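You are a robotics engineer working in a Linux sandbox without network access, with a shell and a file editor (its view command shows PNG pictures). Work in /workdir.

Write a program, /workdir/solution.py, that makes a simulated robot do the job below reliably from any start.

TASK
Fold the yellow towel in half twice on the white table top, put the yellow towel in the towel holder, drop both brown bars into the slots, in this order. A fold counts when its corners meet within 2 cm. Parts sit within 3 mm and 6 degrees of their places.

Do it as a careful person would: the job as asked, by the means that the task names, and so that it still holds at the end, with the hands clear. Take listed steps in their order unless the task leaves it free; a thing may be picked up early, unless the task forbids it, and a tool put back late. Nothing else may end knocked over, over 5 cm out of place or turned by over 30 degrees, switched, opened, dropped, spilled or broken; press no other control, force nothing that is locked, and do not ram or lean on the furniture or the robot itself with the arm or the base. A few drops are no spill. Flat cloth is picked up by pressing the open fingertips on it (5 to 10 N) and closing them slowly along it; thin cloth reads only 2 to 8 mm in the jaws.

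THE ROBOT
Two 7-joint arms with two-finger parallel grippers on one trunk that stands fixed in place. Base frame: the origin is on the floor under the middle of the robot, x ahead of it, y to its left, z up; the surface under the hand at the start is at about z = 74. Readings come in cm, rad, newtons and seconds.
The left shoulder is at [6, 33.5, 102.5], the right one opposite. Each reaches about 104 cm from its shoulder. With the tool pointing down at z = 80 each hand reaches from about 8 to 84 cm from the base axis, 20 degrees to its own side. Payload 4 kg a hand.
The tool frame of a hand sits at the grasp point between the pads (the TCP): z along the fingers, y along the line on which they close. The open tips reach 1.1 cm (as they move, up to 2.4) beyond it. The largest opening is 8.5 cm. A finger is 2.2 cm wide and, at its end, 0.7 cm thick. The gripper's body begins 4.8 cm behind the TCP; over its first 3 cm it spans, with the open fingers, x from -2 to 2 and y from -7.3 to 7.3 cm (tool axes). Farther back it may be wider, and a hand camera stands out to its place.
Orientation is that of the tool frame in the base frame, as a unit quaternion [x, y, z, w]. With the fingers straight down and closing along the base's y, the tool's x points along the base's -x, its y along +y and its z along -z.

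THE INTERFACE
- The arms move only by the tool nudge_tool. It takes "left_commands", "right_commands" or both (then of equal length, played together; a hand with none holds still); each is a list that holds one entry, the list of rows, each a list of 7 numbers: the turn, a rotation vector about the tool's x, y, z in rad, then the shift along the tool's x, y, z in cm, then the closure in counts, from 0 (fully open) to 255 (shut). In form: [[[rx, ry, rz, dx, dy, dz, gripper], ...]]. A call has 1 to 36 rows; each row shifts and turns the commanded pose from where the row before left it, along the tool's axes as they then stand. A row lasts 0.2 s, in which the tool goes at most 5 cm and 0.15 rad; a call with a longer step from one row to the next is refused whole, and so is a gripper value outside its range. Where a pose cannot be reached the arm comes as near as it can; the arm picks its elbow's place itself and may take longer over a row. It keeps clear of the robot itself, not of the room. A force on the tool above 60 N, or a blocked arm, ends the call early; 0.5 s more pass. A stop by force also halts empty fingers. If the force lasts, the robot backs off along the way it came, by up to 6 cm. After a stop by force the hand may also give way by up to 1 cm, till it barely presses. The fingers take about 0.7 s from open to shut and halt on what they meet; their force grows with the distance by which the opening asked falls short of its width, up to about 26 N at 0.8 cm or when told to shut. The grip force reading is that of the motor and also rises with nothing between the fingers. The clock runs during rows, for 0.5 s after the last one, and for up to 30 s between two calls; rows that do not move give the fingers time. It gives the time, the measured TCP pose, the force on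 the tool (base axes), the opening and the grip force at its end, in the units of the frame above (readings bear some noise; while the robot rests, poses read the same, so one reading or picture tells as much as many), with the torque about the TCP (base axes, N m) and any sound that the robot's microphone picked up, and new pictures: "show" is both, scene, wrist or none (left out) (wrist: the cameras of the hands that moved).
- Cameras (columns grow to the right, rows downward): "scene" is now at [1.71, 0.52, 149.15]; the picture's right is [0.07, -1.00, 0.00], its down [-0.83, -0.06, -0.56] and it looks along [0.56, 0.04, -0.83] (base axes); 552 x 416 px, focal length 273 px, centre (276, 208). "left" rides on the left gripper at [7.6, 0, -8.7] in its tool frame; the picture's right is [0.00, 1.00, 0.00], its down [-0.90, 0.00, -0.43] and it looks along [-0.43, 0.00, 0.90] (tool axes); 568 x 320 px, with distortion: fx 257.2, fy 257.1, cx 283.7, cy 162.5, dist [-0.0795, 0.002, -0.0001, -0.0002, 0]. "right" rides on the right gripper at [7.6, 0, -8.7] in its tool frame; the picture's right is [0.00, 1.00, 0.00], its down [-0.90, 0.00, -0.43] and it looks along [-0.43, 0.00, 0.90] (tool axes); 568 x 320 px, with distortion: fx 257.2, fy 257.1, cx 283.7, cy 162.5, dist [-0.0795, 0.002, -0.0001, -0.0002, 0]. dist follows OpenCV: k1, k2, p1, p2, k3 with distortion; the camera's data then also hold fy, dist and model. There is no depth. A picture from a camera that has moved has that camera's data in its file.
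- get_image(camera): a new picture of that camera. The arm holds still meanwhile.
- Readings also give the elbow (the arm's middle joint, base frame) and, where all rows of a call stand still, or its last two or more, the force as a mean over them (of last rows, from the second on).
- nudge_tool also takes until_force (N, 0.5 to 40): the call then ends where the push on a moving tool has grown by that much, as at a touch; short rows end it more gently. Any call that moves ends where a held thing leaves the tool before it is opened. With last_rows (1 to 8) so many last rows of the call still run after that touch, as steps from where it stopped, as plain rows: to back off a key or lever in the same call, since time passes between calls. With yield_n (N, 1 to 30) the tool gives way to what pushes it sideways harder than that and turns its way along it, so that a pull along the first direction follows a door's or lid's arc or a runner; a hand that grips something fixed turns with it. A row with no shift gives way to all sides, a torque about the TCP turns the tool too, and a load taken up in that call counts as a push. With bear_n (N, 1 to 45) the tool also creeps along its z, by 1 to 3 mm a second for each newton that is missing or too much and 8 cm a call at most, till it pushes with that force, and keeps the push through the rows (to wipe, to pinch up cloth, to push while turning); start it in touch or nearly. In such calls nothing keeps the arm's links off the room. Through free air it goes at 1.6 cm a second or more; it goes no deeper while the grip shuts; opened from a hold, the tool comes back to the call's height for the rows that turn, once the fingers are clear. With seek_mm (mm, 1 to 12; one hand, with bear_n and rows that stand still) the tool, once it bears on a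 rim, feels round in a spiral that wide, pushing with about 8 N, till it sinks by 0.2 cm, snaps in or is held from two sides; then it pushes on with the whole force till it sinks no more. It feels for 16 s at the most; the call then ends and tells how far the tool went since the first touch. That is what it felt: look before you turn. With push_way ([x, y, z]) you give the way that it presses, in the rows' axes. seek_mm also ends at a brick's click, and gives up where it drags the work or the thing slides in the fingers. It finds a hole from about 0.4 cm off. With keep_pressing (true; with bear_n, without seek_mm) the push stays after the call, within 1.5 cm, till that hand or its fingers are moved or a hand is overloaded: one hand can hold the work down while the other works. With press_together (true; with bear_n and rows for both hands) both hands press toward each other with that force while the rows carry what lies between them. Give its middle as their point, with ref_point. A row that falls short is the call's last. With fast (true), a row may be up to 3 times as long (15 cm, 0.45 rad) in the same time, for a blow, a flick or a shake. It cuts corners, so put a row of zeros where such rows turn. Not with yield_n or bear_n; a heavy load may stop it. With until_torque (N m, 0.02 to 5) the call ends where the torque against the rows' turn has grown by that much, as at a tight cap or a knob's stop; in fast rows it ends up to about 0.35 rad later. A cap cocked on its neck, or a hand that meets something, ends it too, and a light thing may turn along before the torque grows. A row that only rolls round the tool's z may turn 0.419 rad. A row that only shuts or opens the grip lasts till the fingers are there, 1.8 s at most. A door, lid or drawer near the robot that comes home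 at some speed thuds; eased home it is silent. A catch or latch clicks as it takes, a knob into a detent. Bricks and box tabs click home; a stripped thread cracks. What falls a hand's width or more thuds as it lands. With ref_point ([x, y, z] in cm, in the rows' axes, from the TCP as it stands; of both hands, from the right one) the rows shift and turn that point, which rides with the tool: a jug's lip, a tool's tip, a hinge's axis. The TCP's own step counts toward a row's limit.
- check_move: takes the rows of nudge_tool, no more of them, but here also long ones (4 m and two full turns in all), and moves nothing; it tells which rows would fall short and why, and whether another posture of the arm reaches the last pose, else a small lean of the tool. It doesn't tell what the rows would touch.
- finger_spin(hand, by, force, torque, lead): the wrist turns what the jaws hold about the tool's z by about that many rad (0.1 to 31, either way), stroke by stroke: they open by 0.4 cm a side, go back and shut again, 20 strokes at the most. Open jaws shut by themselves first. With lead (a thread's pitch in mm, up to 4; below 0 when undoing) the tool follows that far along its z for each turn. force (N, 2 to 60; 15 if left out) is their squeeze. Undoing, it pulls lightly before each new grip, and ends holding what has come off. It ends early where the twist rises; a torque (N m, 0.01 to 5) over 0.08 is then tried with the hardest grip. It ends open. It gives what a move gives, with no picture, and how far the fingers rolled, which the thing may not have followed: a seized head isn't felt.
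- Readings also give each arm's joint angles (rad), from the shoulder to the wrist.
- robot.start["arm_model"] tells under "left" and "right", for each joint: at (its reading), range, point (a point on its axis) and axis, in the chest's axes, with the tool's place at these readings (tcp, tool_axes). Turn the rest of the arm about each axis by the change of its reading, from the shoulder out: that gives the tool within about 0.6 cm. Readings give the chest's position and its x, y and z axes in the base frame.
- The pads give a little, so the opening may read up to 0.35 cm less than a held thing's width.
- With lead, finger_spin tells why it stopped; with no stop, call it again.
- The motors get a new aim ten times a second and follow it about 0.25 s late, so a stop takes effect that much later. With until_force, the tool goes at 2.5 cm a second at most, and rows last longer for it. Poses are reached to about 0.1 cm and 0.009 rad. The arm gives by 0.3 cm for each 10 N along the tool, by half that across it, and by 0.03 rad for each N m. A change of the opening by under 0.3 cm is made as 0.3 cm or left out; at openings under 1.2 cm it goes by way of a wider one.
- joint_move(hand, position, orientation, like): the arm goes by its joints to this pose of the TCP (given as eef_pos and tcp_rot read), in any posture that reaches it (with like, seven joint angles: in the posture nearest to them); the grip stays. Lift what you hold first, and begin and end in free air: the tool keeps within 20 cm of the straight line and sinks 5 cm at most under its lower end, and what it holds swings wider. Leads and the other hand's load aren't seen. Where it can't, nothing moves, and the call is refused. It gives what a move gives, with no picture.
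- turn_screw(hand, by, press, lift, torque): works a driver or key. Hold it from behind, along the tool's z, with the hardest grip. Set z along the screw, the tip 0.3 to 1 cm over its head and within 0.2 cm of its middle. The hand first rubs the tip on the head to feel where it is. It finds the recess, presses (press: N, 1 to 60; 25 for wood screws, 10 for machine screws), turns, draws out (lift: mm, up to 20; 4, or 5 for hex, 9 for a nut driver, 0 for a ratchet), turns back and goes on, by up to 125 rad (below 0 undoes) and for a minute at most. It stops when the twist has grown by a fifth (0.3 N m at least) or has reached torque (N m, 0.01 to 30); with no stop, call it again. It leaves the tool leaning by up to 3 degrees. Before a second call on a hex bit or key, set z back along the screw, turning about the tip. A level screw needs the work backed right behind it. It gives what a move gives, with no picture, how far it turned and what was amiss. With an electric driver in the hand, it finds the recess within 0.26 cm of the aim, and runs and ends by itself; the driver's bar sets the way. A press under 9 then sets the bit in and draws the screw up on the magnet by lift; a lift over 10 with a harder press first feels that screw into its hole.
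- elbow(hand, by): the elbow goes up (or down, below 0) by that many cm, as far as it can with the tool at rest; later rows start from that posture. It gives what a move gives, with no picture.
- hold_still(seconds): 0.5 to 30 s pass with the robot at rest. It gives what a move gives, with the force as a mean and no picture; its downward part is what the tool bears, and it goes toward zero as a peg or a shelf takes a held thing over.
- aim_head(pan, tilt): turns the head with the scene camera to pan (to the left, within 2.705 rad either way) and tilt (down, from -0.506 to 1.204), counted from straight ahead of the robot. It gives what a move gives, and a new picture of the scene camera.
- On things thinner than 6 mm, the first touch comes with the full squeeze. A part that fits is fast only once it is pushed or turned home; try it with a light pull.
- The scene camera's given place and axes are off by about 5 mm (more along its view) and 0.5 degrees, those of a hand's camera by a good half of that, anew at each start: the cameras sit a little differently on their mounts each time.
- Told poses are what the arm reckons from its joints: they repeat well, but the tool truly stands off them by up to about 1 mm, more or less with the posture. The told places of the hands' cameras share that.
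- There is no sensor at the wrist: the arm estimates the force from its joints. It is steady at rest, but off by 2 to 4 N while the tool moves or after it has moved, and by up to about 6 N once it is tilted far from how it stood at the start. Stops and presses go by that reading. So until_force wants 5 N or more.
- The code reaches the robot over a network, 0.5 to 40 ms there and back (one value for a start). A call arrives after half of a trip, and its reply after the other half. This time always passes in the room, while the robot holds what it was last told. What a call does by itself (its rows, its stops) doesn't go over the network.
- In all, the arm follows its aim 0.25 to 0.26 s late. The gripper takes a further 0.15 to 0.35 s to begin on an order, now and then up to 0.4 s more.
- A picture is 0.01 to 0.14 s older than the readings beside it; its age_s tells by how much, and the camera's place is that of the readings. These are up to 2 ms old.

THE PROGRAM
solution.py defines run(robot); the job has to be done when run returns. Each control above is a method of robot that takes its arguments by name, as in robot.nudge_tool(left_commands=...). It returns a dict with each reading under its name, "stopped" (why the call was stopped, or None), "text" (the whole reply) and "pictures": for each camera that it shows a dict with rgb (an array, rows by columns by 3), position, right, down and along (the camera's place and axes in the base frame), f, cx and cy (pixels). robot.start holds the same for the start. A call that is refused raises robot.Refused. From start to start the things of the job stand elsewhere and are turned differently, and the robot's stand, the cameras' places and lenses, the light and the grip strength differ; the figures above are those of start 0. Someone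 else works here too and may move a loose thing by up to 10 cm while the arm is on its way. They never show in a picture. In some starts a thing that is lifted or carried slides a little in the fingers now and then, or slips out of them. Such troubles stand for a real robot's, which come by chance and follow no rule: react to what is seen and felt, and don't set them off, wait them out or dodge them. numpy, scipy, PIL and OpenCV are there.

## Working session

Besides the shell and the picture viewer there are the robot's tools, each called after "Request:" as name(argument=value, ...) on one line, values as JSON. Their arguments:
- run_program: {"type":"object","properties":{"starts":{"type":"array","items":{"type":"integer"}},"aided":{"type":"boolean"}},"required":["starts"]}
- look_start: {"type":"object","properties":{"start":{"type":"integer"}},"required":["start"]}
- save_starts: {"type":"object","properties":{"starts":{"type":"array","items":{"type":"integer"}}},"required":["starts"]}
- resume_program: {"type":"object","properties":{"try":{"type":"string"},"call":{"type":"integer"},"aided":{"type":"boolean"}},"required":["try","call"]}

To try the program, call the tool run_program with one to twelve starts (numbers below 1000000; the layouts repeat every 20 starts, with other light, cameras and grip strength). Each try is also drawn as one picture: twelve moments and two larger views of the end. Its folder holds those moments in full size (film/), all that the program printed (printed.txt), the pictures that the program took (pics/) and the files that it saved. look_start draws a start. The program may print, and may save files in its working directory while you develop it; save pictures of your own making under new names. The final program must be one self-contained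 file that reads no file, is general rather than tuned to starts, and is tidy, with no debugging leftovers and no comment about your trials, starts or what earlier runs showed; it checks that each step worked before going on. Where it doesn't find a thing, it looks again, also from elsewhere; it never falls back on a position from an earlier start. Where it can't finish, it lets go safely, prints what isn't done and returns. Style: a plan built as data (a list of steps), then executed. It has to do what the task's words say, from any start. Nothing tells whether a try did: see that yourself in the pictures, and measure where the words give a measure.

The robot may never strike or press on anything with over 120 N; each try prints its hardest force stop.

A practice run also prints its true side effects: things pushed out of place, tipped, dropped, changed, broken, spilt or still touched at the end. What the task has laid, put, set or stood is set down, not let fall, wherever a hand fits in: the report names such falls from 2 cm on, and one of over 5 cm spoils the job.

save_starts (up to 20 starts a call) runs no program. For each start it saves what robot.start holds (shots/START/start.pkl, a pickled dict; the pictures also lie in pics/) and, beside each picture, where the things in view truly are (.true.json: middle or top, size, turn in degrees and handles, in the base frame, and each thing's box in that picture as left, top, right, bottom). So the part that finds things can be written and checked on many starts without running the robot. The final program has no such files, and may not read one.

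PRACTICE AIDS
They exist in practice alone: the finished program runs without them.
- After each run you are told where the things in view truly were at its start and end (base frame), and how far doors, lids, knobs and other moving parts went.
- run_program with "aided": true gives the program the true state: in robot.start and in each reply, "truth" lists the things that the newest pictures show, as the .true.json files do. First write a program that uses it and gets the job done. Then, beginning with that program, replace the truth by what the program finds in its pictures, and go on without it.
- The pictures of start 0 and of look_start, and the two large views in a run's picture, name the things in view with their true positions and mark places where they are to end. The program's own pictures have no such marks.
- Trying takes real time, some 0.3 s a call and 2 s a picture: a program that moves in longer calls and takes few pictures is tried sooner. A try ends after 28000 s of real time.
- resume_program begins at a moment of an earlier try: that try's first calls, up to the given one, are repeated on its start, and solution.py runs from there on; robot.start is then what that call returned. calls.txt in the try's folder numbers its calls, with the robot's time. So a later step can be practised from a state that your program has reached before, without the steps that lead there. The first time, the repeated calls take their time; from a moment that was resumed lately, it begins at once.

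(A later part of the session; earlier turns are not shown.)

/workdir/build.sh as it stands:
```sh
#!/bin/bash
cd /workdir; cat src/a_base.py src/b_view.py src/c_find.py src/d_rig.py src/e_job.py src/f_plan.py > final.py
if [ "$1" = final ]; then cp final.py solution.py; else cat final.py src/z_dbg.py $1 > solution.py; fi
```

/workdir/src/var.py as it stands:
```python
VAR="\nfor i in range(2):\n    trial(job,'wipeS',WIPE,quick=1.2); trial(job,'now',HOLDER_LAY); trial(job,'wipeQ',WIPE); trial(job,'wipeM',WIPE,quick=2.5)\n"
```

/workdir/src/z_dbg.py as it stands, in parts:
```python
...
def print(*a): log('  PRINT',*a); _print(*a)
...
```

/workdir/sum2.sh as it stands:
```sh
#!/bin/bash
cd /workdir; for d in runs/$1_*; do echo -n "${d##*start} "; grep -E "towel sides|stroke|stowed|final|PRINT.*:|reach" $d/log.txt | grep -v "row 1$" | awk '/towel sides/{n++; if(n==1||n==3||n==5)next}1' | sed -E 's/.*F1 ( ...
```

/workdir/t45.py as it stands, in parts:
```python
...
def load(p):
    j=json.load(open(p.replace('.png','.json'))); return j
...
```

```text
truly, at the end (base frame, cm): yellow towel middle [44.3, 30.2, 75.8], its own corners [[34.1, 36.4, 75.4], [34.1, 36.1, 74.9], [34.4, 36.1, 75.1], [34.5, 36.2, 75.2]], 20% lying open; towel holder top [44.0, 30.5, 74.8], turned 90.0 degrees; holder bar middle [40.6, -39.3, 75.0], turned 151.0 degrees; towel holder middle [44.0, 30.5, 77.0], turned -90.0 degrees; teal mailer left outer wall middle [38.5, -54.7, 74.1], turned to -0.0 degrees (shut 90.0, open 0.0); teal mailer left front ear middle [30.6, -55.4, 74.1], turned to -0.0 degrees (shut 90.0, open 0.0); teal mailer left wall top middle [38.5, -51.8, 74.1], turned to 0.0 degrees (shut 90.0, open 0.0); teal mailer middle [38.5, -66.0, 74.1], turned -90.0 degrees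; teal mailer left inner wall middle [38.5, -48.8, 74.1], turned to 0.0 degrees (shut 90.0, open 0.0); teal mailer front wall middle [30.5, -66.0, 74.1], turned to 0.0 degrees (shut 90.0, open 0.0); teal mailer left back ear middle [46.4, -55.4, 74.1], turned to 0.0 degrees (shut 90.0, open 0.0); teal mailer back wall middle [46.6, -66.0, 74.1], turned to -0.0 degrees (shut 90.0, open 0.0); teal mailer left lid wing middle [54.6, -56.6, 74.1], turned to 0.0 degrees (shut 90.0, open 0.0); teal mailer right front ear middle [30.6, -76.6, 74.1], turned to -0.0 degrees (shut 90.0, open 0.0); teal mailer right outer wall middle [38.5, -77.3, 74.1], turned to -0.0 degrees (shut 90.0, open 0.0); teal mailer lid middle [54.4, -66.0, 74.1], turned to -0.0 degrees (shut 90.0, open 0.0)
truly, parts that move: teal mailer left inner wall turns from 90 (shut) to 0 (open) degrees: 0 at the start, 0 to 0 on the way, 0 at the end; teal mailer left wall top turns from 90 (shut) to 0 (open) degrees: 0 at the start, 0 to 0 on the way, 0 at the end; teal mailer left outer wall turns from 90 (shut) to 0 (open) degrees: -0 at the start, -0 to -0 on the way, -0 at the end; teal mailer left front ear turns from 90 (shut) to 0 (open) degrees: -0 at the start, -0 to -0 on the way, -0 at the end; teal mailer front wall turns from 90 (shut) to 0 (open) degrees: 0 at the start, 0 to 0 on the way, 0 at the end; teal mailer left back ear turns from 90 (shut) to 0 (open) degrees: 0 at the start, 0 to 0 on the way, 0 at the end; teal mailer back wall turns from 90 (shut) to 0 (open) degrees: -0 at the start, -0 to -0 on the way, -0 at the end; teal mailer left lid wing turns from 90 (shut) to 0 (open) degrees: 0 at the start, 0 to 0 on the way, 0 at the end
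Done.

start 298: the program ran to its end; ended at 211 s after 105 calls; force stops 0; side effects: none; picture: runs/147_start298/film.png
truly, at the start (base frame, cm): yellow towel middle [38.2, 4.9, 74.1], its own corners [[54.9, 24.1, 74.1], [25.8, 27.1, 74.1], [21.5, -14.0, 74.1], [50.6, -17.4, 74.1]], 100% lying open; white table top top [53.5, -16.5, 74.0], turned 90.0 degrees; towel holder top [39.0, 40.5, 74.8], turned 90.0 degrees; holder bar middle [48.7, -23.0, 75.0], turned 176.0 degrees; holder bar middle [47.7, -30.1, 75.0], turned -177.0 degrees; towel holder middle [39.0, 40.5, 77.0], turned -90.0 degrees; teal mailer left inner wall middle [33.5, -38.8, 74.1], turned to 0.0 degrees (shut 90.0, open 0.0)
truly, at the end (base frame, cm): yellow towel middle [39.1, 40.1, 75.8], its own corners [[28.9, 46.4, 75.6], [29.1, 46.1, 74.9], [29.3, 46.1, 75.1], [29.3, 46.3, 75.4]], 20% lying open; towel holder top [39.0, 40.5, 74.8], turned 90.0 degrees; towel holder middle [39.0, 40.5, 77.0], turned -90.0 degrees; teal mailer middle [33.5, -56.0, 74.1], turned -90.0 degrees; teal mailer back wall middle [41.6, -56.0, 74.1], turned to -0.0 degrees (shut 90.0, open 0.0); teal mailer right outer wall middle [33.5, -67.3, 74.1], turned to -0.0 degrees (shut 90.0, open 0.0); teal mailer right back ear middle [41.4, -66.6, 74.1], turned to 0.0 degrees (shut 90.0, open 0.0); teal mailer front wall middle [25.5, -56.0, 74.1], turned to 0.0 degrees (shut 90.0, open 0.0); teal mailer right wall top middle [33.5, -70.2, 74.1], turned to 0.0 degrees (shut 90.0, open 0.0); teal mailer right front ear middle [25.6, -66.6, 74.1], turned to -0.0 degrees (shut 90.0, open 0.0); teal mailer left outer wall middle [33.5, -44.7, 74.1], turned to -0.0 degrees (shut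 90.0, open 0.0); teal mailer lid middle [49.4, -56.0, 74.1], turned to -0.0 degrees (shut 90.0, open 0.0); teal mailer left back ear middle [41.4, -45.4, 74.1], turned to 0.0 degrees (shut 90.0, open 0.0); teal mailer right inner wall middle [33.5, -73.2, 74.1], turned to 0.0 degrees (shut 90.0, open 0.0); teal mailer right lid wing middle [49.6, -65.4, 74.1], turned to 0.0 degrees (shut 90.0, open 0.0); teal mailer left front ear middle [25.6, -45.4, 74.1], turned to -0.0 degrees (shut 90.0, open 0.0)
truly, parts that move: teal mailer left inner wall turns from 90 (shut) to 0 (open) degrees: 0 at the start, 0 to 0 on the way, 0 at the end; teal mailer back wall turns from 90 (shut) to 0 (open) degrees: -0 at the start, -0 to -0 on the way, -0 at the end; teal mailer front wall turns from 90 (shut) to 0 (open) degrees: 0 at the start, 0 to 0 on the way, 0 at the end; teal mailer left outer wall turns from 90 (shut) to 0 (open) degrees: -0 at the start, -0 to -0 on the way, -0 at the end; teal mailer lid turns from 90 (shut) to 0 (open) degrees: -0 at the start, -0 to -0 on the way, -0 at the end; teal mailer left back ear turns from 90 (shut) to 0 (open) degrees: 0 at the start, 0 to 0 on the way, 0 at the end; teal mailer right lid wing turns from 90 (shut) to 0 (open) degrees: 0 at the start, 0 to 0 on the way, 0 at the end; teal mailer left front ear turns from 90 (shut) to 0 (open) degrees: -0 at the start, -0 to -0 on the way, -0 at the end
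Done.

start 295: the program ran to its end; ended at 215 s after 105 calls; force stops 0; side effects: none; picture: runs/147_start295/film.png
truly, at the start (base frame, cm): yellow towel middle [53.8, 6.5, 74.1], its own corners [[68.4, 27.3, 74.1], [39.2, 27.3, 74.1], [39.2, -14.1, 74.1], [68.5, -14.4, 74.1]], 100% lying open; white table top top [63.5, -16.5, 74.0], turned 90.0 degrees; towel holder top [49.0, 40.5, 74.8], turned 90.0 degrees; holder bar middle [49.8, -19.5, 75.0], turned -179.0 degrees; holder bar middle [53.5, -28.3, 75.0], turned 12.0 degrees; towel holder middle [49.0, 40.5, 77.0], turned -90.0 degrees; teal mailer left inner wall middle [43.5, -38.8, 74.1], turned to 0.0 degrees (shut 90.0, open 0.0); teal mailer left wall top middle [43.5, -41.8, 74.1], turned to 0.0 degrees (shut 90.0, open 0.0)
truly, at the end (base frame, cm): yellow towel middle [49.0, 40.0, 75.6], its own corners [[39.1, 46.5, 75.4], [39.0, 46.2, 74.9], [39.3, 46.2, 75.1], [39.4, 46.3, 75.2]], 22% lying open; towel holder top [49.0, 40.5, 74.8], turned 90.0 degrees; towel holder middle [49.0, 40.5, 77.0], turned -90.0 degrees; teal mailer front wall middle [35.5, -56.0, 74.1], turned to 0.0 degrees (shut 90.0, open 0.0); teal mailer middle [43.5, -56.0, 74.1], turned -90.0 degrees; teal mailer right front ear middle [35.6, -66.6, 74.1], turned to -0.0 degrees (shut 90.0, open 0.0); teal mailer right outer wall middle [43.5, -67.3, 74.1], turned to -0.0 degrees (shut 90.0, open 0.0); teal mailer left front ear middle [35.6, -45.4, 74.1], turned to -0.0 degrees (shut 90.0, open 0.0); teal mailer right wall top middle [43.5, -70.2, 74.1], turned to 0.0 degrees (shut 90.0, open 0.0); teal mailer left outer wall middle [43.5, -44.7, 74.1], turned to -0.0 degrees (shut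 90.0, open 0.0); teal mailer back wall middle [51.6, -56.0, 74.1], turned to -0.0 degrees (shut 90.0, open 0.0); teal mailer right inner wall middle [43.5, -73.2, 74.1], turned to 0.0 degrees (shut 90.0, open 0.0); teal mailer right back ear middle [51.4, -66.6, 74.1], turned to 0.0 degrees (shut 90.0, open 0.0); teal mailer left back ear middle [51.4, -45.4, 74.1], turned to 0.0 degrees (shut 90.0, open 0.0); teal mailer lid middle [59.4, -56.0, 74.1], turned to -0.0 degrees (shut 90.0, open 0.0); teal mailer right lid wing middle [59.6, -65.4, 74.1], turned to 0.0 degrees (shut 90.0, open 0.0)
truly, parts that move: teal mailer left inner wall turns from 90 (shut) to 0 (open) degrees: 0 at the start, 0 to 0 on the way, 0 at the end; teal mailer left wall top turns from 90 (shut) to 0 (open) degrees: 0 at the start, 0 to 0 on the way, 0 at the end; teal mailer front wall turns from 90 (shut) to 0 (open) degrees: 0 at the start, 0 to 0 on the way, 0 at the end; teal mailer right front ear turns from 90 (shut) to 0 (open) degrees: -0 at the start, -0 to -0 on the way, -0 at the end; teal mailer right outer wall turns from 90 (shut) to 0 (open) degrees: -0 at the start, -0 to -0 on the way, -0 at the end; teal mailer left front ear turns from 90 (shut) to 0 (open) degrees: -0 at the start, -0 to -0 on the way, -0 at the end; teal mailer right wall top turns from 90 (shut) to 0 (open) degrees: 0 at the start, 0 to 0 on the way, 0 at the end; teal mailer left outer wall turns from 90 (shut) to 0 (open) degrees: -0 at the start, -0 to -0 on the way, -0 at the end
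Done.

start 299: the program ran to its end; ended at 205 s after 105 calls; force stops 0; side effects: none; picture: runs/147_start299/film.png
truly, at the start (base frame, cm): yellow towel middle [51.5, -7.7, 74.1], its own corners [[64.4, 14.3, 74.1], [35.2, 11.8, 74.1], [38.6, -29.4, 74.1], [67.8, -27.3, 74.1]], 100% lying open; white table top top [68.5, -26.5, 74.0], turned 90.0 degrees; towel holder top [54.0, 30.5, 74.8], turned 90.0 degrees; holder bar middle [63.5, -36.1, 75.0], turned 171.0 degrees; holder bar middle [63.6, -43.4, 75.0], turned -178.0 degrees; towel holder middle [54.0, 30.5, 77.0], turned -90.0 degrees; teal mailer left inner wall middle [48.5, -48.8, 74.1], turned to 0.0 degrees (shut 90.0, open 0.0); teal mailer left wall top middle [48.5, -51.7, 74.1], turned to 0.0 degrees (shut 90.0, open 0.0); teal mailer left outer wall middle [48.5, -54.7, 74.1], turned to -0.0 degrees (shut 90.0, open 0.0)
truly, at the end (base frame, cm): yellow towel middle [53.9, 30.1, 75.7], its own corners [[43.8, 36.3, 75.4], [43.7, 36.0, 74.9], [43.8, 36.1, 75.1], [44.2, 36.2, 75.2]], 21% lying open; towel holder top [54.0, 30.5, 74.8], turned 90.0 degrees; holder bar middle [63.6, -43.4, 75.0], turned -178.0 degrees; towel holder middle [54.0, 30.5, 77.0], turned -90.0 degrees; teal mailer left front ear middle [40.6, -55.4, 74.1], turned to -0.0 degrees (shut 90.0, open 0.0); teal mailer front wall middle [40.5, -66.0, 74.1], turned to 0.0 degrees (shut 90.0, open 0.0); teal mailer left outer wall middle [48.5, -54.7, 74.1], turned to -0.0 degrees (shut 90.0, open 0.0); teal mailer left wall top middle [48.5, -51.7, 74.1], turned to 0.0 degrees (shut 90.0, open 0.0); teal mailer middle [48.5, -66.0, 74.1], turned -90.0 degrees; teal mailer left inner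 wall middle [48.5, -48.8, 74.1], turned to 0.0 degrees (shut 90.0, open 0.0); teal mailer right front ear middle [40.6, -76.6, 74.1], turned to -0.0 degrees (shut 90.0, open 0.0); teal mailer left back ear middle [56.4, -55.4, 74.1], turned to 0.0 degrees (shut 90.0, open 0.0); teal mailer back wall middle [56.6, -66.0, 74.1], turned to -0.0 degrees (shut 90.0, open 0.0); teal mailer right outer wall middle [48.5, -77.2, 74.1], turned to -0.0 degrees (shut 90.0, open 0.0); teal mailer right wall top middle [48.5, -80.2, 74.1], turned to 0.0 degrees (shut 90.0, open 0.0); teal mailer right back ear middle [56.4, -76.6, 74.1], turned to 0.0 degrees (shut 90.0, open 0.0)
truly, parts that move: teal mailer left inner wall turns from 90 (shut) to 0 (open) degrees: 0 at the start, 0 to 0 on the way, 0 at the end; teal mailer left wall top turns from 90 (shut) to 0 (open) degrees: 0 at the start, 0 to 0 on the way, 0 at the end; teal mailer left outer wall turns from 90 (shut) to 0 (open) degrees: -0 at the start, -0 to -0 on the way, -0 at the end; teal mailer left front ear turns from 90 (shut) to 0 (open) degrees: -0 at the start, -0 to -0 on the way, -0 at the end; teal mailer front wall turns from 90 (shut) to 0 (open) degrees: 0 at the start, 0 to 0 on the way, 0 at the end; teal mailer right front ear turns from 90 (shut) to 0 (open) degrees: -0 at the start, -0 to -0 on the way, -0 at the end; teal mailer left back ear turns from 90 (shut) to 0 (open) degrees: 0 at the start, 0 to 0 on the way, 0 at the end; teal mailer back wall turns from 90 (shut) to 0 (open) degrees: -0 at the start, -0 to -0 on the way, -0 at the end
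Done.

start 281: the program ran to its end; ended at 201 s after 109 calls; force stops 0; side effects: none; picture: runs/147_start281/film.png
truly, at the start (base frame, cm): yellow towel middle [43.3, -4.2, 74.1], its own corners [[56.6, 17.5, 74.1], [27.4, 15.6, 74.1], [30.0, -25.7, 74.1], [59.2, -24.1, 74.1]], 100% lying open; white table top top [53.5, -26.5, 74.0], turned 90.0 degrees; towel holder top [39.0, 30.5, 74.8], turned 90.0 degrees; holder bar middle [51.8, -33.0, 75.0], turned 176.0 degrees; holder bar middle [38.9, -39.4, 75.0], turned 176.0 degrees; towel holder middle [39.0, 30.5, 77.0], turned -90.0 degrees; teal mailer left inner wall middle [33.5, -48.8, 74.1], turned to 0.0 degrees (shut 90.0, open 0.0); teal mailer left wall top middle [33.5, -51.8, 74.1], turned to 0.0 degrees (shut 90.0, open 0.0); teal mailer left back ear middle [41.4, -55.4, 74.1], turned to 0.0 degrees (shut 90.0, open 0.0); teal mailer left lid wing middle [49.6, -56.6, 74.1], turned to 0.0 degrees (shut 90.0, open 0.0)
truly, at the end (base frame, cm): yellow towel middle [39.0, 29.9, 75.7], its own corners [[28.8, 36.3, 75.4], [28.9, 35.5, 74.9], [29.1, 36.1, 75.0], [29.0, 36.2, 75.2]], 21% lying open; towel holder top [39.0, 30.6, 74.8], turned 90.0 degrees; towel holder middle [39.0, 30.6, 77.0], turned -90.0 degrees; teal mailer left outer wall middle [33.5, -54.7, 74.1], turned to -0.0 degrees (shut 90.0, open 0.0); teal mailer left back ear middle [41.4, -55.4, 74.1], turned to 0.0 degrees (shut 90.0, open 0.0); teal mailer left wall top middle [33.5, -51.8, 74.1], turned to 0.0 degrees (shut 90.0, open 0.0); teal mailer middle [33.5, -66.0, 74.1], turned -90.0 degrees; teal mailer left inner wall middle [33.5, -48.8, 74.1], turned to 0.0 degrees (shut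 90.0, open 0.0); teal mailer back wall middle [41.6, -66.0, 74.1], turned to -0.0 degrees (shut 90.0, open 0.0); teal mailer left front ear middle [25.6, -55.4, 74.1], turned to -0.0 degrees (shut 90.0, open 0.0); teal mailer front wall middle [25.5, -66.0, 74.1], turned to 0.0 degrees (shut 90.0, open 0.0); teal mailer left lid wing middle [49.6, -56.6, 74.1], turned to 0.0 degrees (shut 90.0, open 0.0); teal mailer lid middle [49.5, -66.0, 74.1], turned to -0.0 degrees (shut 90.0, open 0.0); teal mailer right back ear middle [41.4, -76.6, 74.1], turned to 0.0 degrees (shut 90.0, open 0.0); teal mailer right outer wall middle [33.5, -77.2, 74.1], turned to -0.0 degrees (shut 90.0, open 0.0); teal mailer right front ear middle [25.6, -76.6, 74.1], turned to -0.0 degrees (shut 90.0, open 0.0)
truly, parts that move: teal mailer left inner wall turns from 90 (shut) to 0 (open) degrees: 0 at the start, 0 to 0 on the way, 0 at the end; teal mailer left wall top turns from 90 (shut) to 0 (open) degrees: 0 at the start, 0 to 0 on the way, 0 at the end; teal mailer left back ear turns from 90 (shut) to 0 (open) degrees: 0 at the start, 0 to 0 on the way, 0 at the end; teal mailer left lid wing turns from 90 (shut) to 0 (open) degrees: 0 at the start, 0 to 0 on the way, 0 at the end; teal mailer left outer wall turns from 90 (shut) to 0 (open) degrees: -0 at the start, -0 to -0 on the way, -0 at the end; teal mailer back wall turns from 90 (shut) to 0 (open) degrees: -0 at the start, -0 to -0 on the way, -0 at the end; teal mailer left front ear turns from 90 (shut) to 0 (open) degrees: -0 at the start, -0 to -0 on the way, -0 at the end; teal mailer front wall turns from 90 (shut) to 0 (open) degrees: 0 at the start, 0 to 0 on the way, 0 at the end
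Done.

start 293: the program ran to its end; ended at 208 s after 105 calls; force stops 0; side effects: none; picture: runs/147_start293/film.png
truly, at the start (base frame, cm): yellow towel middle [55.1, -5.0, 74.1], its own corners [[71.3, 14.7, 74.1], [42.1, 16.8, 74.1], [39.0, -24.5, 74.1], [68.2, -26.9, 74.1]], 100% lying open; white table top top [63.5, -26.5, 74.0], turned 90.0 degrees; towel holder top [49.0, 30.5, 74.8], turned 90.0 degrees; holder bar middle [43.9, -32.1, 75.0], turned 178.0 degrees; holder bar middle [52.3, -42.3, 75.0], turned 153.0 degrees; towel holder middle [49.0, 30.5, 77.0], turned -90.0 degrees; teal mailer left inner wall middle [43.5, -48.8, 74.1], turned to 0.0 degrees (shut 90.0, open 0.0); teal mailer left wall top middle [43.5, -51.7, 74.1], turned to 0.0 degrees (shut 90.0, open 0.0); teal mailer left outer wall middle [43.5, -54.7, 74.1], turned to -0.0 degrees (shut 90.0, open 0.0); teal mailer left back ear middle [51.4, -55.4, 74.1], turned to 0.0 degrees (shut 90.0, open 0.0); teal mailer left front ear middle [35.6, -55.4, 74.1], turned to -0.0 degrees (shut 90.0, open 0.0); teal mailer left lid wing middle [59.6, -56.6, 74.1], turned to 0.0 degrees (shut 90.0, open 0.0)
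truly, at the end (base frame, cm): yellow towel middle [49.1, 30.0, 75.7], its own corners [[39.0, 36.2, 75.4], [39.1, 35.9, 74.9], [39.3, 35.9, 75.1], [39.1, 36.0, 75.2]], 20% lying open; towel holder top [49.0, 30.5, 74.8], turned 90.0 degrees; holder bar middle [52.3, -42.3, 75.0], turned 153.0 degrees; towel holder middle [49.0, 30.5, 77.0], turned -90.0 degrees; teal mailer left front ear middle [35.6, -55.4, 74.1], turned to -0.0 degrees (shut 90.0, open 0.0); teal mailer front wall middle [35.5, -66.0, 74.1], turned to 0.0 degrees (shut 90.0, open 0.0); teal mailer left outer wall middle [43.5, -54.7, 74.1], turned to -0.0 degrees (shut 90.0, open 0.0); teal mailer left wall top middle [43.5, -51.7, 74.1], turned to 0.0 degrees (shut 90.0, open 0.0); teal mailer middle [43.5, -66.0, 74.1], turned -90.0 degrees; teal mailer left inner wall middle [43.5, -48.8, 74.1], turned to 0.0 degrees (shut 90.0, open 0.0); teal mailer left back ear middle [51.4, -55.4, 74.1], turned to 0.0 degrees (shut 90.0, open 0.0); teal mailer back wall middle [51.6, -66.0, 74.1], turned to -0.0 degrees (shut 90.0, open 0.0); teal mailer right front ear middle [35.6, -76.6, 74.1], turned to -0.0 degrees (shut 90.0, open 0.0); teal mailer right outer wall middle [43.5, -77.2, 74.1], turned to -0.0 degrees (shut 90.0, open 0.0); teal mailer right wall top middle [43.5, -80.2, 74.1], turned to 0.0 degrees (shut 90.0, open 0.0); teal mailer left lid wing middle [59.6, -56.6, 74.1], turned to 0.0 degrees (shut 90.0, open 0.0)
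truly, parts that move: teal mailer left inner wall turns from 90 (shut) to 0 (open) degrees: 0 at the start, 0 to 0 on the way, 0 at the end; teal mailer left wall top turns from 90 (shut) to 0 (open) degrees: 0 at the start, 0 to 0 on the way, 0 at the end; teal mailer left outer wall turns from 90 (shut) to 0 (open) degrees: -0 at the start, -0 to -0 on the way, -0 at the end; teal mailer left back ear turns from 90 (shut) to 0 (open) degrees: 0 at the start, 0 to 0 on the way, 0 at the end; teal mailer left front ear turns from 90 (shut) to 0 (open) degrees: -0 at the start, -0 to -0 on the way, -0 at the end; teal mailer left lid wing turns from 90 (shut) to 0 (open) degrees: 0 at the start, 0 to 0 on the way, 0 at the end; teal mailer front wall turns from 90 (shut) to 0 (open) degrees: 0 at the start, 0 to 0 on the way, 0 at the end; teal mailer back wall turns from 90 (shut) to 0 (open) degrees: -0 at the start, -0 to -0 on the way, -0 at the end
Done.
```

```bash
cd /workdir; ./sum2.sh 147 | sed 's/ \+/ /g'; grep -h "holder \[" runs/147*/log.txt | awk '{print $NF}' | paste - - - | tr '\n' ';'
```

```text
280 F1 0.7 0.6 | y[1.3,1.0,-0.3,-0.4] z-13.4 T [[0.4,-0.1],[0.5,-0.2],[0.1,-1.0]] M 1.1 | y[2.6,2.2,1.4,1.4] z-7.4 True M 0.8 mid [0.4,-0.3] F [[0.5,0.2],[0.4,0.2],[0.5,0.1]] 
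281 F1 0.3 0.6 | y[3.6,1.2,0.3,0.1] z-13.4 T [[0.1,-0.2],[0.6,-0.1],[-0.1,-1.1]] M 1.2 | y[1.6,1.4,0.9,0.3] z-7.3 True M 0.9 mid [0.0,-0.7] F [[0.2,-0.1],[0.3,-0.2],[0.1,-0.8]] 
283 F1 0.5 0.6 | y[1.3,1.1,-0.2,-0.4] z-13.5 T [[0.3,-0.2],[0.5,-0.4],[0.0,-1.1]] M 1.2 | y[2.6,2.5,1.5,0.9] z-7.4 True M 0.5 mid [0.6,-0.6] F [[0.3,-0.1],[0.2,-0.2],[-0.1,-0.1]] 
284 F1 0.4 0.6 | y[0.9,0.8,-0.2,-0.4] z-13.5 T [[0.5,0.1],[0.6,0.0],[0.1,-0.7]] M 0.9 | y[1.9,1.8,1.2,0.4] z-7.6 True M 0.6 mid [0.3,-0.3] F [[0.4,-0.2],[0.3,-0.3],[0.0,-0.3]] 
287 F1 0.6 0.5 | y[1.2,1.0,0.6,0.1] z-13.5 T [[0.3,-0.2],[0.7,0.0],[0.2,-0.8]] M 0.9 | y[1.5,1.3,0.9,-0.5] z-7.9 True M 0.7 mid [0.2,-1.2] F [[0.3,-0.1],[0.4,-0.3],[0.5,0.0]] 
290 F1 0.4 0.6 | y[1.1,0.8,-0.5,-0.7] z-13.6 T [[0.4,-0.2],[0.7,-0.3],[0.2,-0.8]] M 0.9 | y[1.9,1.7,1.3,0.7] z-7.1 True M 0.6 mid [0.0,-0.3] F [[0.3,-0.1],[0.4,-0.3],[0.0,-0.2]] 
291 F1 0.4 0.6 | y[1.3,1.1,-0.0,-0.1] z-13.6 T [[-0.1,-0.3],[0.6,-0.3],[-0.1,-1.3]] M 1.4 | y[2.5,2.3,1.6,1.1] z-7.6 True M 0.6 mid [0.0,-1.1] F [[0.1,-0.1],[0.4,-0.1],[0.2,-0.2]] 
292 F1 0.7 0.9 | y[1.1,-1.4,-11.4,-1.1] z-13.4 T [[14.6,7.6],[13.8,-4.4],[0.3,-0.1]] M 16.5 PRINT fold the towel in half again: the towel does not lie folded once T [[14.6,7.6],[13.8,-4.4],[0.3,-0.1]] M 16.5 T [[14.6,7.6],[13.8,-4.4],[0.3,-0.1]] M 16.5 PRINT fold the towel in half again: the towel does not lie folded once T [[14.6,7.6],[13.8,-4.4],[0.3,-0.1]] M 16.5 PRINT Not done: fold the towel in half again 
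293 F1 0.4 0.5 | y[1.3,0.8,-0.9,-1.1] z-13.5 T [[0.2,-0.2],[0.6,-0.3],[0.1,-0.8]] M 0.9 | y[1.6,1.5,0.9,0.2] z-7.5 True M 0.6 mid [0.1,-0.5] F [[0.1,-0.2],[0.3,-0.3],[0.1,-0.3]] 
295 F1 0.4 0.8 | y[1.2,0.9,-0.2,-0.4] z-13.5 T [[0.3,-0.1],[0.5,-0.2],[0.0,-0.7]] M 0.9 | y[2.3,2.2,1.0,0.5] z-7.5 True M 0.6 mid [0.0,-0.5] F [[0.3,-0.2],[0.2,-0.3],[-0.1,-0.3]] 
298 F1 0.4 0.6 | y[2.5,1.3,0.4,0.3] z-13.5 T [[0.3,-0.2],[0.7,-0.2],[0.1,-0.9]] M 1.1 | y[2.3,2.2,1.2,0.5] z-7.2 True M 0.8 mid [0.1,-0.4] F [[0.4,-0.1],[0.4,-0.3],[0.2,-0.3]] 
299 F1 0.4 0.8 | y[0.7,0.8,-0.0,-0.3] z-13.5 T [[0.3,-0.1],[-0.1,-0.6],[-0.3,-1.2]] M 1.3 | y[1.9,1.7,1.0,0.5] z-7.6 True M 0.6 mid [-0.1,-0.4] F [[0.4,-0.1],[0.0,-0.2],[-0.1,-0.3]] 
[59.0,35.5]	[59.0,35.5]	[59.0,35.5];[39.0,30.5]	[39.0,30.5]	[39.0,30.6];[54.0,40.5]	[54.0,40.5]	[54.0,40.5];[44.0,30.5]	[44.0,30.5]	[44.0,30.5];[54.0,25.5]	[54.0,25.5]	[54.0,25.5];[49.0,25.5]	[49.0,25.5]	[49.0,25.5];[54.0,35.5]	[54.0,35.5]	[54.0,35.5];[54.0,40.5]	[54.0,40.5]	[49.0,30.5];[49.0,30.5]	[49.0,30.5]	[49.0,40.5];[49.0,40.5]	[49.0,40.5]	[39.0,40.5];[39.0,40.5]	[39.0,40.5]	[54.0,30.5];[54.0,30.5]	[54.0,30.5]	;
```

```bash
cd /workdir; cp final.py final_v5b.py; sed -n 8,22p runs/147_start292/log.txt | cut -c1-170; cat t43.py; python3 t43.py | tail -45
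```

```text
   #34 hang [[-0.4,-0.8,0.0],[-29.9,-0.1,0.4],[-29.9,0.1,0.1]] gaps 0.24 0.24 28.3 28.1
 #46 towel sides [20.1,29.5,20.7,29.3] mid-err [0.1,0.1] own [[0.7,-0.1,-0.1],[1.0,-29.8,-0.1],[0.1,-29.9,0.1]] F1 0.7 0.9 M 29.9 top 75.4
#46 t=92 fold the towel in half again
 #50 towel sides [19.5,29.5,20.9,29.3] mid-err [-0.0,0.1] own [[0.7,-0.1,-0.1],[1.0,-29.8,-0.1],[0.1,-29.9,0.1]] F1 0.7 0.9 M 29.9 top 75.4
   #58 gaps 0.48 0.4 6.6 3.3
   #60 hang [[12.5,4.7,-4.6],[11.2,-9.5,-4.6],[0.2,-3.7,-0.5]] gaps 0.4 0.24 4.3 27.9
   #64 stroke y [1.1,-1.4,-11.4,-1.1] z [-13.0,-14.8,-14.8,-13.4] rows 4 2.1
 #73 towel sides [25.5,18.3,19.8,20.3] mid-err [0.7,1.6] own [[14.6,7.6,-0.2],[13.8,-4.4,-0.2],[0.3,-0.1,-0.2]] F1 16.5 14.2 M 16.5 top 77.9
 #77 towel sides [26.3,17.9,19.9,21.5] mid-err [0.7,1.7] own [[14.6,7.6,-0.2],[13.8,-4.4,-0.2],[0.3,-0.1,-0.2]] F1 16.5 14.2 M 16.5 top 77.9
  PRINT fold the towel in half again: the towel does not lie folded once
 #81 towel sides [25.9,17.7,19.8,21.2] mid-err [0.7,1.7] own [[14.6,7.6,-0.2],[13.8,-4.4,-0.2],[0.3,-0.1,-0.2]] F1 16.5 14.2 M 16.5 top 77.9
 #85 towel sides [26.1,18.0,19.9,21.3] mid-err [0.6,1.7] own [[14.6,7.6,-0.2],[13.8,-4.4,-0.2],[0.3,-0.1,-0.2]] F1 16.5 14.2 M 16.5 top 77.9
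  PRINT fold the towel in half again: the towel does not lie folded once
 #89 towel sides [25.7,18.2,19.8,20.7] mid-err [0.7,1.6] own [[14.6,7.6,-0.2],[13.8,-4.4,-0.2],[0.3,-0.1,-0.2]] F1 16.5 14.2 M 16.5 top 77.9
  PRINT Not done: fold the towel in half again
import glob,pickle,numpy as np,sys
from scipy.spatial.transform import Rotation as R
rows=[]
for d in sorted(glob.glob('runs/*')):
    n=int(d[5:8])
    if n<56: continue
    try: H=pickle.load(open(d+'/hist.pkl','rb'))
    except Exception: continue
    c=None; got=False
    for i,h in enumerate(H):
        r=h['r']; k=h['kw']
        if h['name']=='get_image' and r.get('truth'):
            t=[t for t in r['truth'] if t['name']=='yellow towel']
            if t: c=np.array(t[0]['own_corners'])
        if k.get('bear_n') and c is not None and np.linalg.norm(c[0]-c[3])<3 and np.linalg.norm(c[0]-c[1])>28 and r['right_finger_gap']>3:
            A=R.from_quat(r['right_tcp_rot']).as_matrix(); p=np.array(r['right_eef_pos'])+A[:,2]*2.15
            out=[]
            for a,b in((0,1),(3,2)):
                u=(c[a]-c[b]); u[2]=0; u/=np.linalg.norm(u); v=np.cross(u,[0,0,1]); m=(c[a]+c[b])/2; out+=[(p-m)@u,(p-m)@v]
            j=i+1
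            while H[j]['name']!='nudge_tool' or H[j]['kw'].get('bear_n') or H[j]['r']['right_eef_pos'][2]<r['right_eef_pos'][2]+1.5:
                j+=1
                if j>=len(H): break
            if j>=len(H): break
            e=H[j]['r']; pz=H[i+1]['r']
            rows.append((d[5:8]+d[-4:],r['right_finger_gap'],k['bear_n'],*out,np.degrees(np.arcsin(A[2,1])),np.degrees(np.arcsin(A[2,0])),r['right_force'][2],pz['right_force'][2],pz['right_finger_gap'],e['right_finger_gap'],e['right_grasp_force']))
            break
print('run gap press | top u v | low u v | roll pitch | Fz Fz | g0 g1 F')
for r in sorted(rows,key=lambda r:r[6]):
    print('%s %.1f %d | %5.2f %.2f | %5.2f %.2f | %4.1f %4.1f | %4.1f %4.1f | %.2f %.2f %2.0f'%r,'<<<'*(r[-2]<0.29))
135t268 4.4 10 | -0.31 1.48 | -0.50 1.08 |  0.1 -0.1 |  9.7 10.4 | 0.48 0.24 33 <<<
067rt67 8.5 7 | -0.07 2.24 | -0.46 1.10 |  0.2 -0.1 |  6.9  7.2 | 0.40 0.40 36 
090t176 4.4 10 |  0.06 1.46 | -0.08 1.11 |  0.1 -0.5 |  9.7 10.9 | 0.40 0.40 24 
070rt81 4.3 12 |  0.14 1.42 | -0.01 1.12 |  0.1 -0.2 | 11.1 10.7 | 0.39 0.39 28 
090t168 4.3 10 | -0.09 1.59 | -0.24 1.14 | -0.0 -0.1 |  9.6 10.2 | 0.49 0.43 11 
102t165 3.6 10 |  0.05 1.44 | -0.28 1.24 | -0.1 -0.2 | 10.3 10.0 | 0.35 0.33  5 
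056rt44 4.3 7 | -0.04 2.27 |  0.07 1.42 |  0.1  0.1 |  7.9  7.0 | 0.29 0.29  7 
067rt68 8.1 7 |  0.24 2.27 |  0.22 1.48 |  0.0  0.1 |  6.8  6.8 | 0.43 0.43  6 
067rt71 8.6 7 |  0.08 2.14 |  0.02 1.49 | -0.0 -0.2 |  6.7  0.1 | 7.33 0.53 22 
056rt39 4.4 7 | -0.05 2.33 |  0.17 1.54 | -0.0 -0.1 |  6.9  7.1 | 0.37 0.37 10 
061rt33 8.0 7 |  0.02 2.15 | -0.12 1.55 | -0.1  0.1 |  6.5  6.9 | 0.52 0.39 21 
067rt69 8.2 7 | -0.03 2.21 | -0.10 1.56 |  0.0 -0.0 |  7.5  5.5 | 5.36 0.48 24 
061rt35 8.1 7 | -0.02 1.97 |  0.03 1.57 |  0.0  0.3 |  7.5  7.3 | 0.65 0.48 31 
056rt50 4.3 7 | -0.02 2.26 |  0.14 1.62 |  0.0 -0.0 |  7.5  6.3 | 0.25 0.20 39 <<<
056rt38 4.4 7 |  0.03 2.22 | -0.02 1.62 |  0.1 -0.1 |  6.6  8.3 | 0.32 0.32 33 
067rt60 7.7 7 |  0.14 2.33 |  0.04 1.63 |  0.0 -0.2 |  9.0  7.1 | 0.49 0.49 30 
061rt38 8.1 7 |  0.14 2.15 | -0.11 1.64 | -0.2 -0.1 |  6.7  7.0 | 0.59 0.59  4 
061rt39 8.1 7 |  0.10 2.25 |  0.07 1.65 | -0.1  0.0 |  7.2  7.5 | 0.53 0.48 12 
056rt34 4.3 7 | -0.14 2.21 | -0.22 1.66 |  0.2 -0.1 |  7.6  6.6 | 0.48 0.48  9 
070rt83 4.4 12 | -0.18 2.40 | -0.30 1.66 |  0.1  0.0 | 12.4 11.0 | 0.43 0.43 28 
056rt49 4.4 7 | -0.05 2.47 |  0.06 1.67 |  0.1  0.1 |  7.7  7.0 | 0.39 0.35  5 
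056rt37 4.4 7 |  0.01 2.37 |  0.05 1.67 | -0.1  0.1 |  7.4  7.2 | 0.37 0.37  9 
056rt45 4.4 7 |  0.09 2.32 |  0.37 1.68 |  0.0 -0.1 |  7.6  7.0 | 0.83 0.25 12 <<<
056rt32 4.4 7 | -0.04 2.37 |  0.28 1.68 | -0.2 -0.1 |  7.4  6.9 | 0.37 0.37  9 
067rt62 8.6 7 |  0.13 2.29 | -0.03 1.69 |  0.0  0.0 |  7.4  7.3 | 0.64 0.58  5 
056rt35 4.3 7 | -0.04 2.34 |  0.07 1.70 | -0.0 -0.3 |  6.1  7.2 | 0.36 0.36  9 
056rt33 4.4 7 |  0.09 2.25 | -0.21 1.70 | -0.0 -0.1 |  6.0  7.0 | 0.44 0.36  2 
067rt63 8.6 7 | -0.02 2.11 | -0.13 1.71 |  0.1 -0.0 |  6.8  7.2 | 0.68 0.40 29 
060rt50 8.1 7 | -0.10 2.39 |  0.05 1.74 |  0.0 -0.0 |  7.0  7.3 | 0.53 0.47 10 
061rt45 8.1 7 |  0.39 2.39 | -0.09 1.76 | -0.1 -0.1 |  6.3  7.0 | 0.76 0.47 30 
067rt70 8.6 7 | -0.00 2.32 | -0.11 1.77 | -0.2  0.0 |  6.6  6.6 | 0.40 0.40 44 
061rt36 8.1 7 |  0.11 2.22 | -0.06 1.77 |  0.2  0.0 |  6.1  7.4 | 0.47 0.47 27 
056rt36 4.4 7 | -0.12 2.25 | -0.40 1.79 |  0.1 -0.0 |  7.7  7.0 | 0.32 0.25 27 <<<
070rt89 4.2 12 |  0.22 2.22 |  0.11 1.83 |  0.1 -0.1 | 11.8 12.4 | 0.41 0.41 45 
070rt82 4.3 7 |  0.18 2.31 | -0.02 1.86 |  0.3  0.1 |  6.9  7.5 | 0.44 0.44 23 
061rt32 8.1 7 |  0.12 2.26 | -0.13 1.86 |  0.0  0.0 |  7.0  6.4 | 0.48 0.48 32 
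067rt65 8.1 7 | -0.14 2.31 | -0.23 1.86 | -0.1  0.1 |  7.3  6.7 | 0.55 0.55  7 
067rt61 8.1 7 |  0.16 2.28 | -0.00 1.88 |  0.0 -0.2 |  5.7  1.7 | 7.20 0.48 20 
067rt64 8.2 7 |  0.35 2.21 | -0.36 1.91 | -0.0 -0.2 |  7.6  7.0 | 0.76 0.65  7 
061rt49 8.0 7 |  0.20 2.42 |  0.06 2.02 |  0.1 -0.1 |  8.3  6.8 | 0.59 0.35 44 
070rt88 4.4 7 | -0.02 2.39 | -0.11 2.04 | -0.2 -0.1 |  6.8  7.6 | 0.43 0.43 36 
070rt85 4.2 12 |  0.15 3.08 | -0.02 2.68 |  0.2 -0.2 | 13.2 11.6 | 0.44 4.24  0 
070rt84 4.3 7 | -0.10 3.14 | -0.26 2.69 | -0.0 -0.1 |  6.8  7.3 | 0.27 0.24  4 <<<
070rt90 4.4 7 |  0.03 3.24 | -0.14 2.74 | -0.1 -0.2 |  6.5  6.8 | 0.40 0.19 21 <<<
070rt91 4.4 12 |  0.10 3.29 | -0.13 2.84 | -0.0 -0.2 | 12.2 12.2 | 0.44 0.32  4 
```

```bash
cd /workdir; python3 t43.py | awk '$3==10 && $2>4.0' | sed 's/ \+/ /g' | awk '{print $1,$5,$6,$8,$9,$17,$18,$19,$20}' | sort -k4,4g | tr '\n' ';' | cut -c1-5200; echo; cat src/x32.py | head -40; cat v6.sh
```

```text
135t268 -0.31 1.48 -0.50 1.08 0.48 0.24 33 <<<;090t162 -0.21 1.43 -0.46 1.02 0.61 0.61 10 ;090t170 -0.27 1.29 -0.43 0.83 0.36 0.36 38 ;124t244 -0.23 1.44 -0.43 0.99 0.38 0.32 2 ;090t169 -0.31 1.35 -0.42 0.89 0.52 0.49 4 ;135t278 -0.17 1.40 -0.38 0.94 0.41 0.22 44 <<<;090t165 -0.26 1.34 -0.36 0.89 0.48 4.31 0 ;100t165 -0.26 1.34 -0.36 0.89 0.64 0.53 26 ;071rt94 -0.18 1.35 -0.33 0.86 0.48 0.43 5 ;135t261 -0.17 1.44 -0.33 0.84 0.39 0.39 13 ;135t276 -0.17 1.32 -0.33 1.02 0.39 0.39 26 ;081t113 -0.22 1.27 -0.32 0.82 0.49 0.49 10 ;124t250 -0.17 1.15 -0.32 0.75 0.28 0.28 11 <<<;090t174 -0.14 1.31 -0.29 0.91 0.39 0.36 35 ;124t243 -0.14 1.14 -0.29 0.70 0.48 0.48 6 ;124t249 -0.14 1.31 -0.29 0.86 0.39 0.25 26 <<<;090t166 -0.13 1.19 -0.28 0.74 0.33 0.27 8 <<<;090t178 -0.12 1.39 -0.28 0.88 0.36 0.36 45 ;083t151 -0.13 1.13 -0.27 0.73 0.49 0.45 9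 ;135t269 -0.07 1.27 -0.27 0.77 0.44 0.44 8 ;081t115 -0.06 1.22 -0.26 0.87 0.47 0.43 5 ;135t277 -0.20 1.25 -0.25 0.75 0.36 0.36 42 ;090t168 -0.09 1.59 -0.24 1.14 0.49 0.43 11 ;090t173 -0.14 1.21 -0.24 0.81 0.51 0.48 8 ;097t165 0.05 1.42 -0.24 1.07 0.55 8.51 0 ;124t240 -0.12 1.20 -0.22 0.60 0.48 0.45 9 ;090t160 -0.10 1.40 -0.20 0.95 0.57 0.57 6 ;124t258 0.01 1.40 -0.20 1.00 0.47 0.23 27 <<<;135t260 -0.14 1.16 -0.19 0.81 0.65 0.60 9 ;135t262 -0.09 1.18 -0.19 0.78 0.36 0.36 42 ;135t264 -0.03 1.25 -0.19 0.90 0.44 0.44 10 ;089t158 -0.33 1.36 -0.18 0.50 0.40 0.40 42 ;135t270 -0.07 1.16 -0.17 0.66 0.36 0.36 34 ;081t125 -0.00 1.30 -0.16 0.95 0.56 0.52 6 ;071t100 -0.00 1.29 -0.15 0.49 0.40 0.35 29 ;071t103 -0.10 1.24 -0.15 0.89 0.40 0.40 33 ;090t177 0.00 1.28 -0.15 0.93 0.37 0.37 35 ;124t245 0.01 1.08 -0.15 0.58 0.40 0.36 26 ;147t281 0.01 1.17 -0.15 0.77 0.59 0.41 22 ;071rt93 -0.05 1.38 -0.14 0.78 0.48 0.44 12 ;083t145 0.06 1.35 -0.14 0.95 0.48 0.48 39 ;124t242 0.01 1.36 -0.14 1.06 0.48 0.44 8 ;135t265 -0.04 1.55 -0.14 0.95 0.48 0.43 11 ;071t101 0.05 1.27 -0.11 0.87 0.51 0.48 6 ;083t159 0.09 0.97 -0.11 0.57 0.41 0.35 27 ;081t110 0.00 1.15 -0.10 0.70 0.40 0.36 29 ;081t120 0.00 1.40 -0.10 0.80 0.38 0.38 23 ;124t241 0.06 1.34 -0.10 0.89 0.55 0.51 6 ;124t256 0.05 1.17 -0.10 0.72 0.42 0.34 23 ;124t257 -0.17 1.49 -0.09 0.79 0.36 0.32 14 ;135t263 0.01 1.18 -0.09 0.59 0.48 0.48 9 ;071rt95 0.13 1.25 -0.08 0.90 0.40 0.40 33 ;071rt99 0.12 1.42 -0.08 0.97 0.39 0.39 26 ;081t116 0.07 1.29 -0.08 0.94 0.47 0.43 12 ;081t117 0.08 1.38 -0.08 0.93 0.40 0.40 24 ;081t118 0.08 1.09 -0.08 0.69 0.41 0.41 23 ;090t176 0.06 1.46 -0.08 1.11 0.40 0.40 24 ;147t299 0.14 1.22 -0.07 0.67 0.36 0.31 41 ;071rt92 0.08 1.28 -0.06 0.93 0.40 0.40 30 ;081t114 0.14 1.27 -0.06 0.77 0.35 0.32 6 ;147t280 0.07 1.25 -0.06 0.69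 0.37 0.37 39 ;071t102 0.15 1.24 -0.05 0.74 0.49 0.49 10 ;083t147 0.11 1.30 -0.04 0.80 0.52 0.48 10 ;103t158 0.10 1.20 -0.04 0.40 0.28 8.52 0 ;147t295 0.22 1.21 -0.04 0.76 0.44 0.44 7 ;071rt96 0.18 1.25 -0.02 0.85 0.31 0.28 7 <<<;086t158 -0.15 1.36 -0.01 0.51 1.00 0.92 37 ;091t165 0.10 1.41 -0.01 0.96 0.40 0.40 26 ;147t287 0.18 1.12 -0.01 0.62 0.44 0.44 11 ;147t291 0.09 1.00 -0.01 0.60 0.48 0.45 8 ;078t200 0.20 1.43 -0.00 0.73 0.53 0.53 7 ;081t119 0.20 1.31 -0.00 0.91 0.41 0.41 25 ;083t141 0.16 1.25 0.00 0.85 0.52 0.52 6 ;147t284 0.10 1.25 0.00 0.80 0.40 0.36 34 ;147t290 0.16 1.19 0.00 0.74 0.48 0.48 8 ;077t200 0.21 1.45 0.01 0.75 0.53 0.48 6 ;071rt97 0.17 1.24 0.02 0.79 0.43 0.40 20 ;101t158 -0.12 1.39 0.03 0.55 0.32 0.32 17 ;124t248 0.19 1.30 0.03 0.85 0.49 0.43 7 ;147t293 0.09 1.05 0.03 0.70 0.44 0.39 20 ;083t144 0.14 1.33 0.04 0.73 0.48 0.44 10 ;147t283 0.09 0.99 0.04 0.54 0.40 0.40 24 ;080t200 0.25 1.34 0.05 0.64 0.53 0.53 5 ;083t158 -0.09 1.36 0.05 0.52 0.24 0.24 17 <<<;079t200 0.26 1.41 0.06 0.71 0.53 0.53 6 ;092t166 0.21 1.26 0.06 0.81 0.36 0.36 40 ;082t111 0.23 1.22 0.08 0.82 0.55 0.52 4 ;088t158 -0.05 1.87 0.08 1.02 0.28 0.28 6 <<<;071rt98 0.22 1.33 0.10 0.83 0.48 0.48 30 ;081t111 0.27 1.19 0.12 0.79 0.41 0.37 29 ;083t152 0.23 1.12 0.13 0.77 0.52 0.48 6 ;147t298 0.29 1.22 0.15 0.86 0.52 0.49 8 ;147t292 0.17 1.35 0.17 0.55 0.40 0.24 28 <<<;081t112 0.28 1.49 0.18 1.04 0.39 0.39 21 ;087t140 -0.01 1.35 0.20 0.46 1.16 1.12 24 ;083t140 0.10 1.38 0.31 0.49 0.36 0.24 23 <<<;

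def peek(rig,w):
    rig.robot.get_image(camera='right'); c,d=spread(); s=rig.state
    log('%-6s'%w,'z %.1f'%(rig.tip('right')[2]-TABLE),'gaps',rig.gap('left'),rig.gap('right'),s['left_grasp_force'],s['right_grasp_force'],'Fz',s['right_force'][2],'c3-c0',f2(c[3]-c[0],1),'c2-c1',f2(c[2]-c[1],1),'c1-c0',f2(c[1]-c[0],1))
def here(rig,g):
    l,r=rig.tip('left'),rig.tip('right'); a=heading(l-r); return Place(l-way(a)*g.spans[0],a)
def steplift(job,turns,hs=(0.8,1.6,3,5,8,12,18),g=SECOND_GRIP,fn=lambda s:s):
    rig=job.rig; line=here(rig,g); peek(rig,'start')
    for h in hs:
        rig.move(g.poses(line,TABLE+h,0.,turns*fn(h/18),-Y),1.8); peek(rig,'')
def run(robot):
    job,name=resumed(robot); exec(VAR,globals(),dict(job=job,rig=job.rig))
    robot.aim_head(pan=2.0,tilt=-0.4)
def again(job,gap,up=0.9,press=10,g=SECOND_GRIP):
    rig=job.rig; line=here(rig,g); peek(rig,'start')
    rig.move(g.poses(line,TABLE+up,0.,level=True),0.3); peek(rig,'eased')
    rig.follow([g.poses(line,TABLE+up,gap,level=True)]*4); peek(rig,'open')
    rig.fingers(HANDS,[gap]*8,bear_n=press); peek(rig,'press')
    rig.fingers(HANDS,[*np.arange(gap-CLOSING_STEP,1.1,-CLOSING_STEP),0],bear_n=press); finish_pinch(rig)
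    lift(rig,g,line,17.8,stance((0,18),5,12),-Y); peek(rig,'up'); c,d=spread(); log('hang',f2((c-rig.tip('right'))[[0,3,2,1],2],1))
STROKE_GAP,STROKING_STEP=5.6,0.3
def unpinch(rig, press):
    rig.fingers(HANDS, [0] * 6, bear_n=press)
    poses, gaps = {hand: rig.pose(hand, None) for hand in HANDS}, np.arange(1.3, STROKE_GAP, STROKING_STEP)
    rig.follow([{hand: Pose(point + axes[:, 2] * (tip_depth(gaps[0]) - tip_depth(gap)), axes, order)
                 for hand, (point, axes, _) in poses.items()}
                for gap, order in zip(np.pad(gaps, (1, 2), "edge"), np.pad(gaps, (0, 3), "edge"))], bear_n=press)
    peek(rig,'stroked')
    rig.shift(HANDS, Z * 8, STROKE_GAP)
def redo(job):
    rig=job.rig; rig.shift(HANDS,Z*1.0,0,0.5); peek(rig,'up1'); rig.shift(HANDS,-Z*0.6,0,0.5); unpinch(rig,10); peek(rig,'flat')
    fold_twice(job); measure_towel(job,2)
#!/bin/bash
cd /workdir; python3 -c "import sys;print('VAR=%r'%sys.argv[1])" "$1" > src/var.py; ./build.sh "src/r1.py src/var.py src/x32.py"; python3 -c "import ast;ast.parse(open('solution.py').read())"
```

```bash
cd /workdir; grep -n "SECOND_GRIP =" src/e_job_v3.py; cat > t46.py <<'E'
import glob,pickle,numpy as np,sys
from scipy.spatial.transform import Rotation as R
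rows=[]
def cor(h):
    t=[t for t in (h['r'].get('truth') or []) if t['name']=='yellow towel'] if h['name']=='get_image' else []
    return np.array(t[0]['own_corners']) if t else None
for d in sorted(glob.glob('runs/*')):
    n=int(d[5:8])
    if n<70: continue
    try: H=pickle.load(open(d+'/hist.pkl','rb'))
    except Exception: continue
    c=None
    for i,h in enumerate(H):
        r=h['r']; k=h['kw']; c=c if cor(h) is None else cor(h)
        if k.get('bear_n') and c is not None and np.linalg.norm(c[0]-c[3])<3 and np.linalg.norm(c[0]-c[1])>28 and r['right_finger_gap']>3:
            A=R.from_quat(r['right_tcp_rot']).as_matrix(); p=np.array(r['right_eef_pos'])+A[:,2]*2.15
            out=[]
            for a,b in((0,1),(3,2)):
                u=(c[a]-c[b]); u[2]=0; u/=np.linalg.norm(u); v=np.cross(u,[0,0,1]); m=(c[a]+c[b])/2; out+=[(p-m)@u,(p-m)@v]
            j=i+1; a=None; nb=0
            while j<len(H) and (H[j]['name']!='nudge_tool' or H[j]['kw'].get('bear_n') or H[j]['r']['right_eef_pos'][2]<r['right_eef_pos'][2]+1.5):
                if cor(H[j]) is not None: a=cor(H[j]); g0=H[j]['r']['right_finger_gap']
                nb+=bool(H[j]['kw'].get('bear_n')); j+=1
            if j>=len(H) or a is None or H[j]['r']['right_finger_gap']>2: break
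            m=(a-c)@u
            rows.append((int(d[5:8]),int(d.split('start')[1]),r['right_finger_gap'],k['bear_n'],nb,*out,-m[0],m[1],-m[3],m[2],g0,H[j]['r']['right_finger_gap']))
            break
T=np.array(rows); np.save('t46.npy',T); print(len(T))
lag=np.maximum(T[:,9]-T[:,11],T[:,10]-T[:,12]); tot=T[:,11]+T[:,12]
print('run st gap N calls| top u v | low u v | in: c0 c1 c3 c2 | g0 g1')
for r in T[np.argsort(tot)][:int(sys.argv[1])]: print('%d %d %.1f %d %d| %5.2f %.2f | %5.2f %.2f | %.1f %.1f  %.1f %.1f | %.2f %.2f'%tuple(r),'<<<'*int(r[-1]<0.26))
print('quartiles of low total',np.percentile(tot,[10,25,50,75,90]).round(1),'top total',np.percentile(T[:,9]+T[:,10],[10,50,90]).round(1))
for r in T[T[:,-1]<0.26]: print('%d %d %.1f %d %d| %5.2f %.2f | %5.2f %.2f | %.1f %.1f  %.1f %.1f | %.2f %.2f'%tuple(r))
E
python3 t46.py 16
```

```text
112:SECOND_GRIP = Grip((9.1, -9.05), (np.pi, 0.0))Traceback (most recent call last):
  File "/workdir/t46.py", line 22, in <module>
    if cor(H[j]) is not None: a=cor(H[j]); g0=H[j]['r']['right_finger_gap']
                                              ~~~~~~~~~^^^^^^^^^^^^^^^^^^^^
KeyError: 'right_finger_gap'
```

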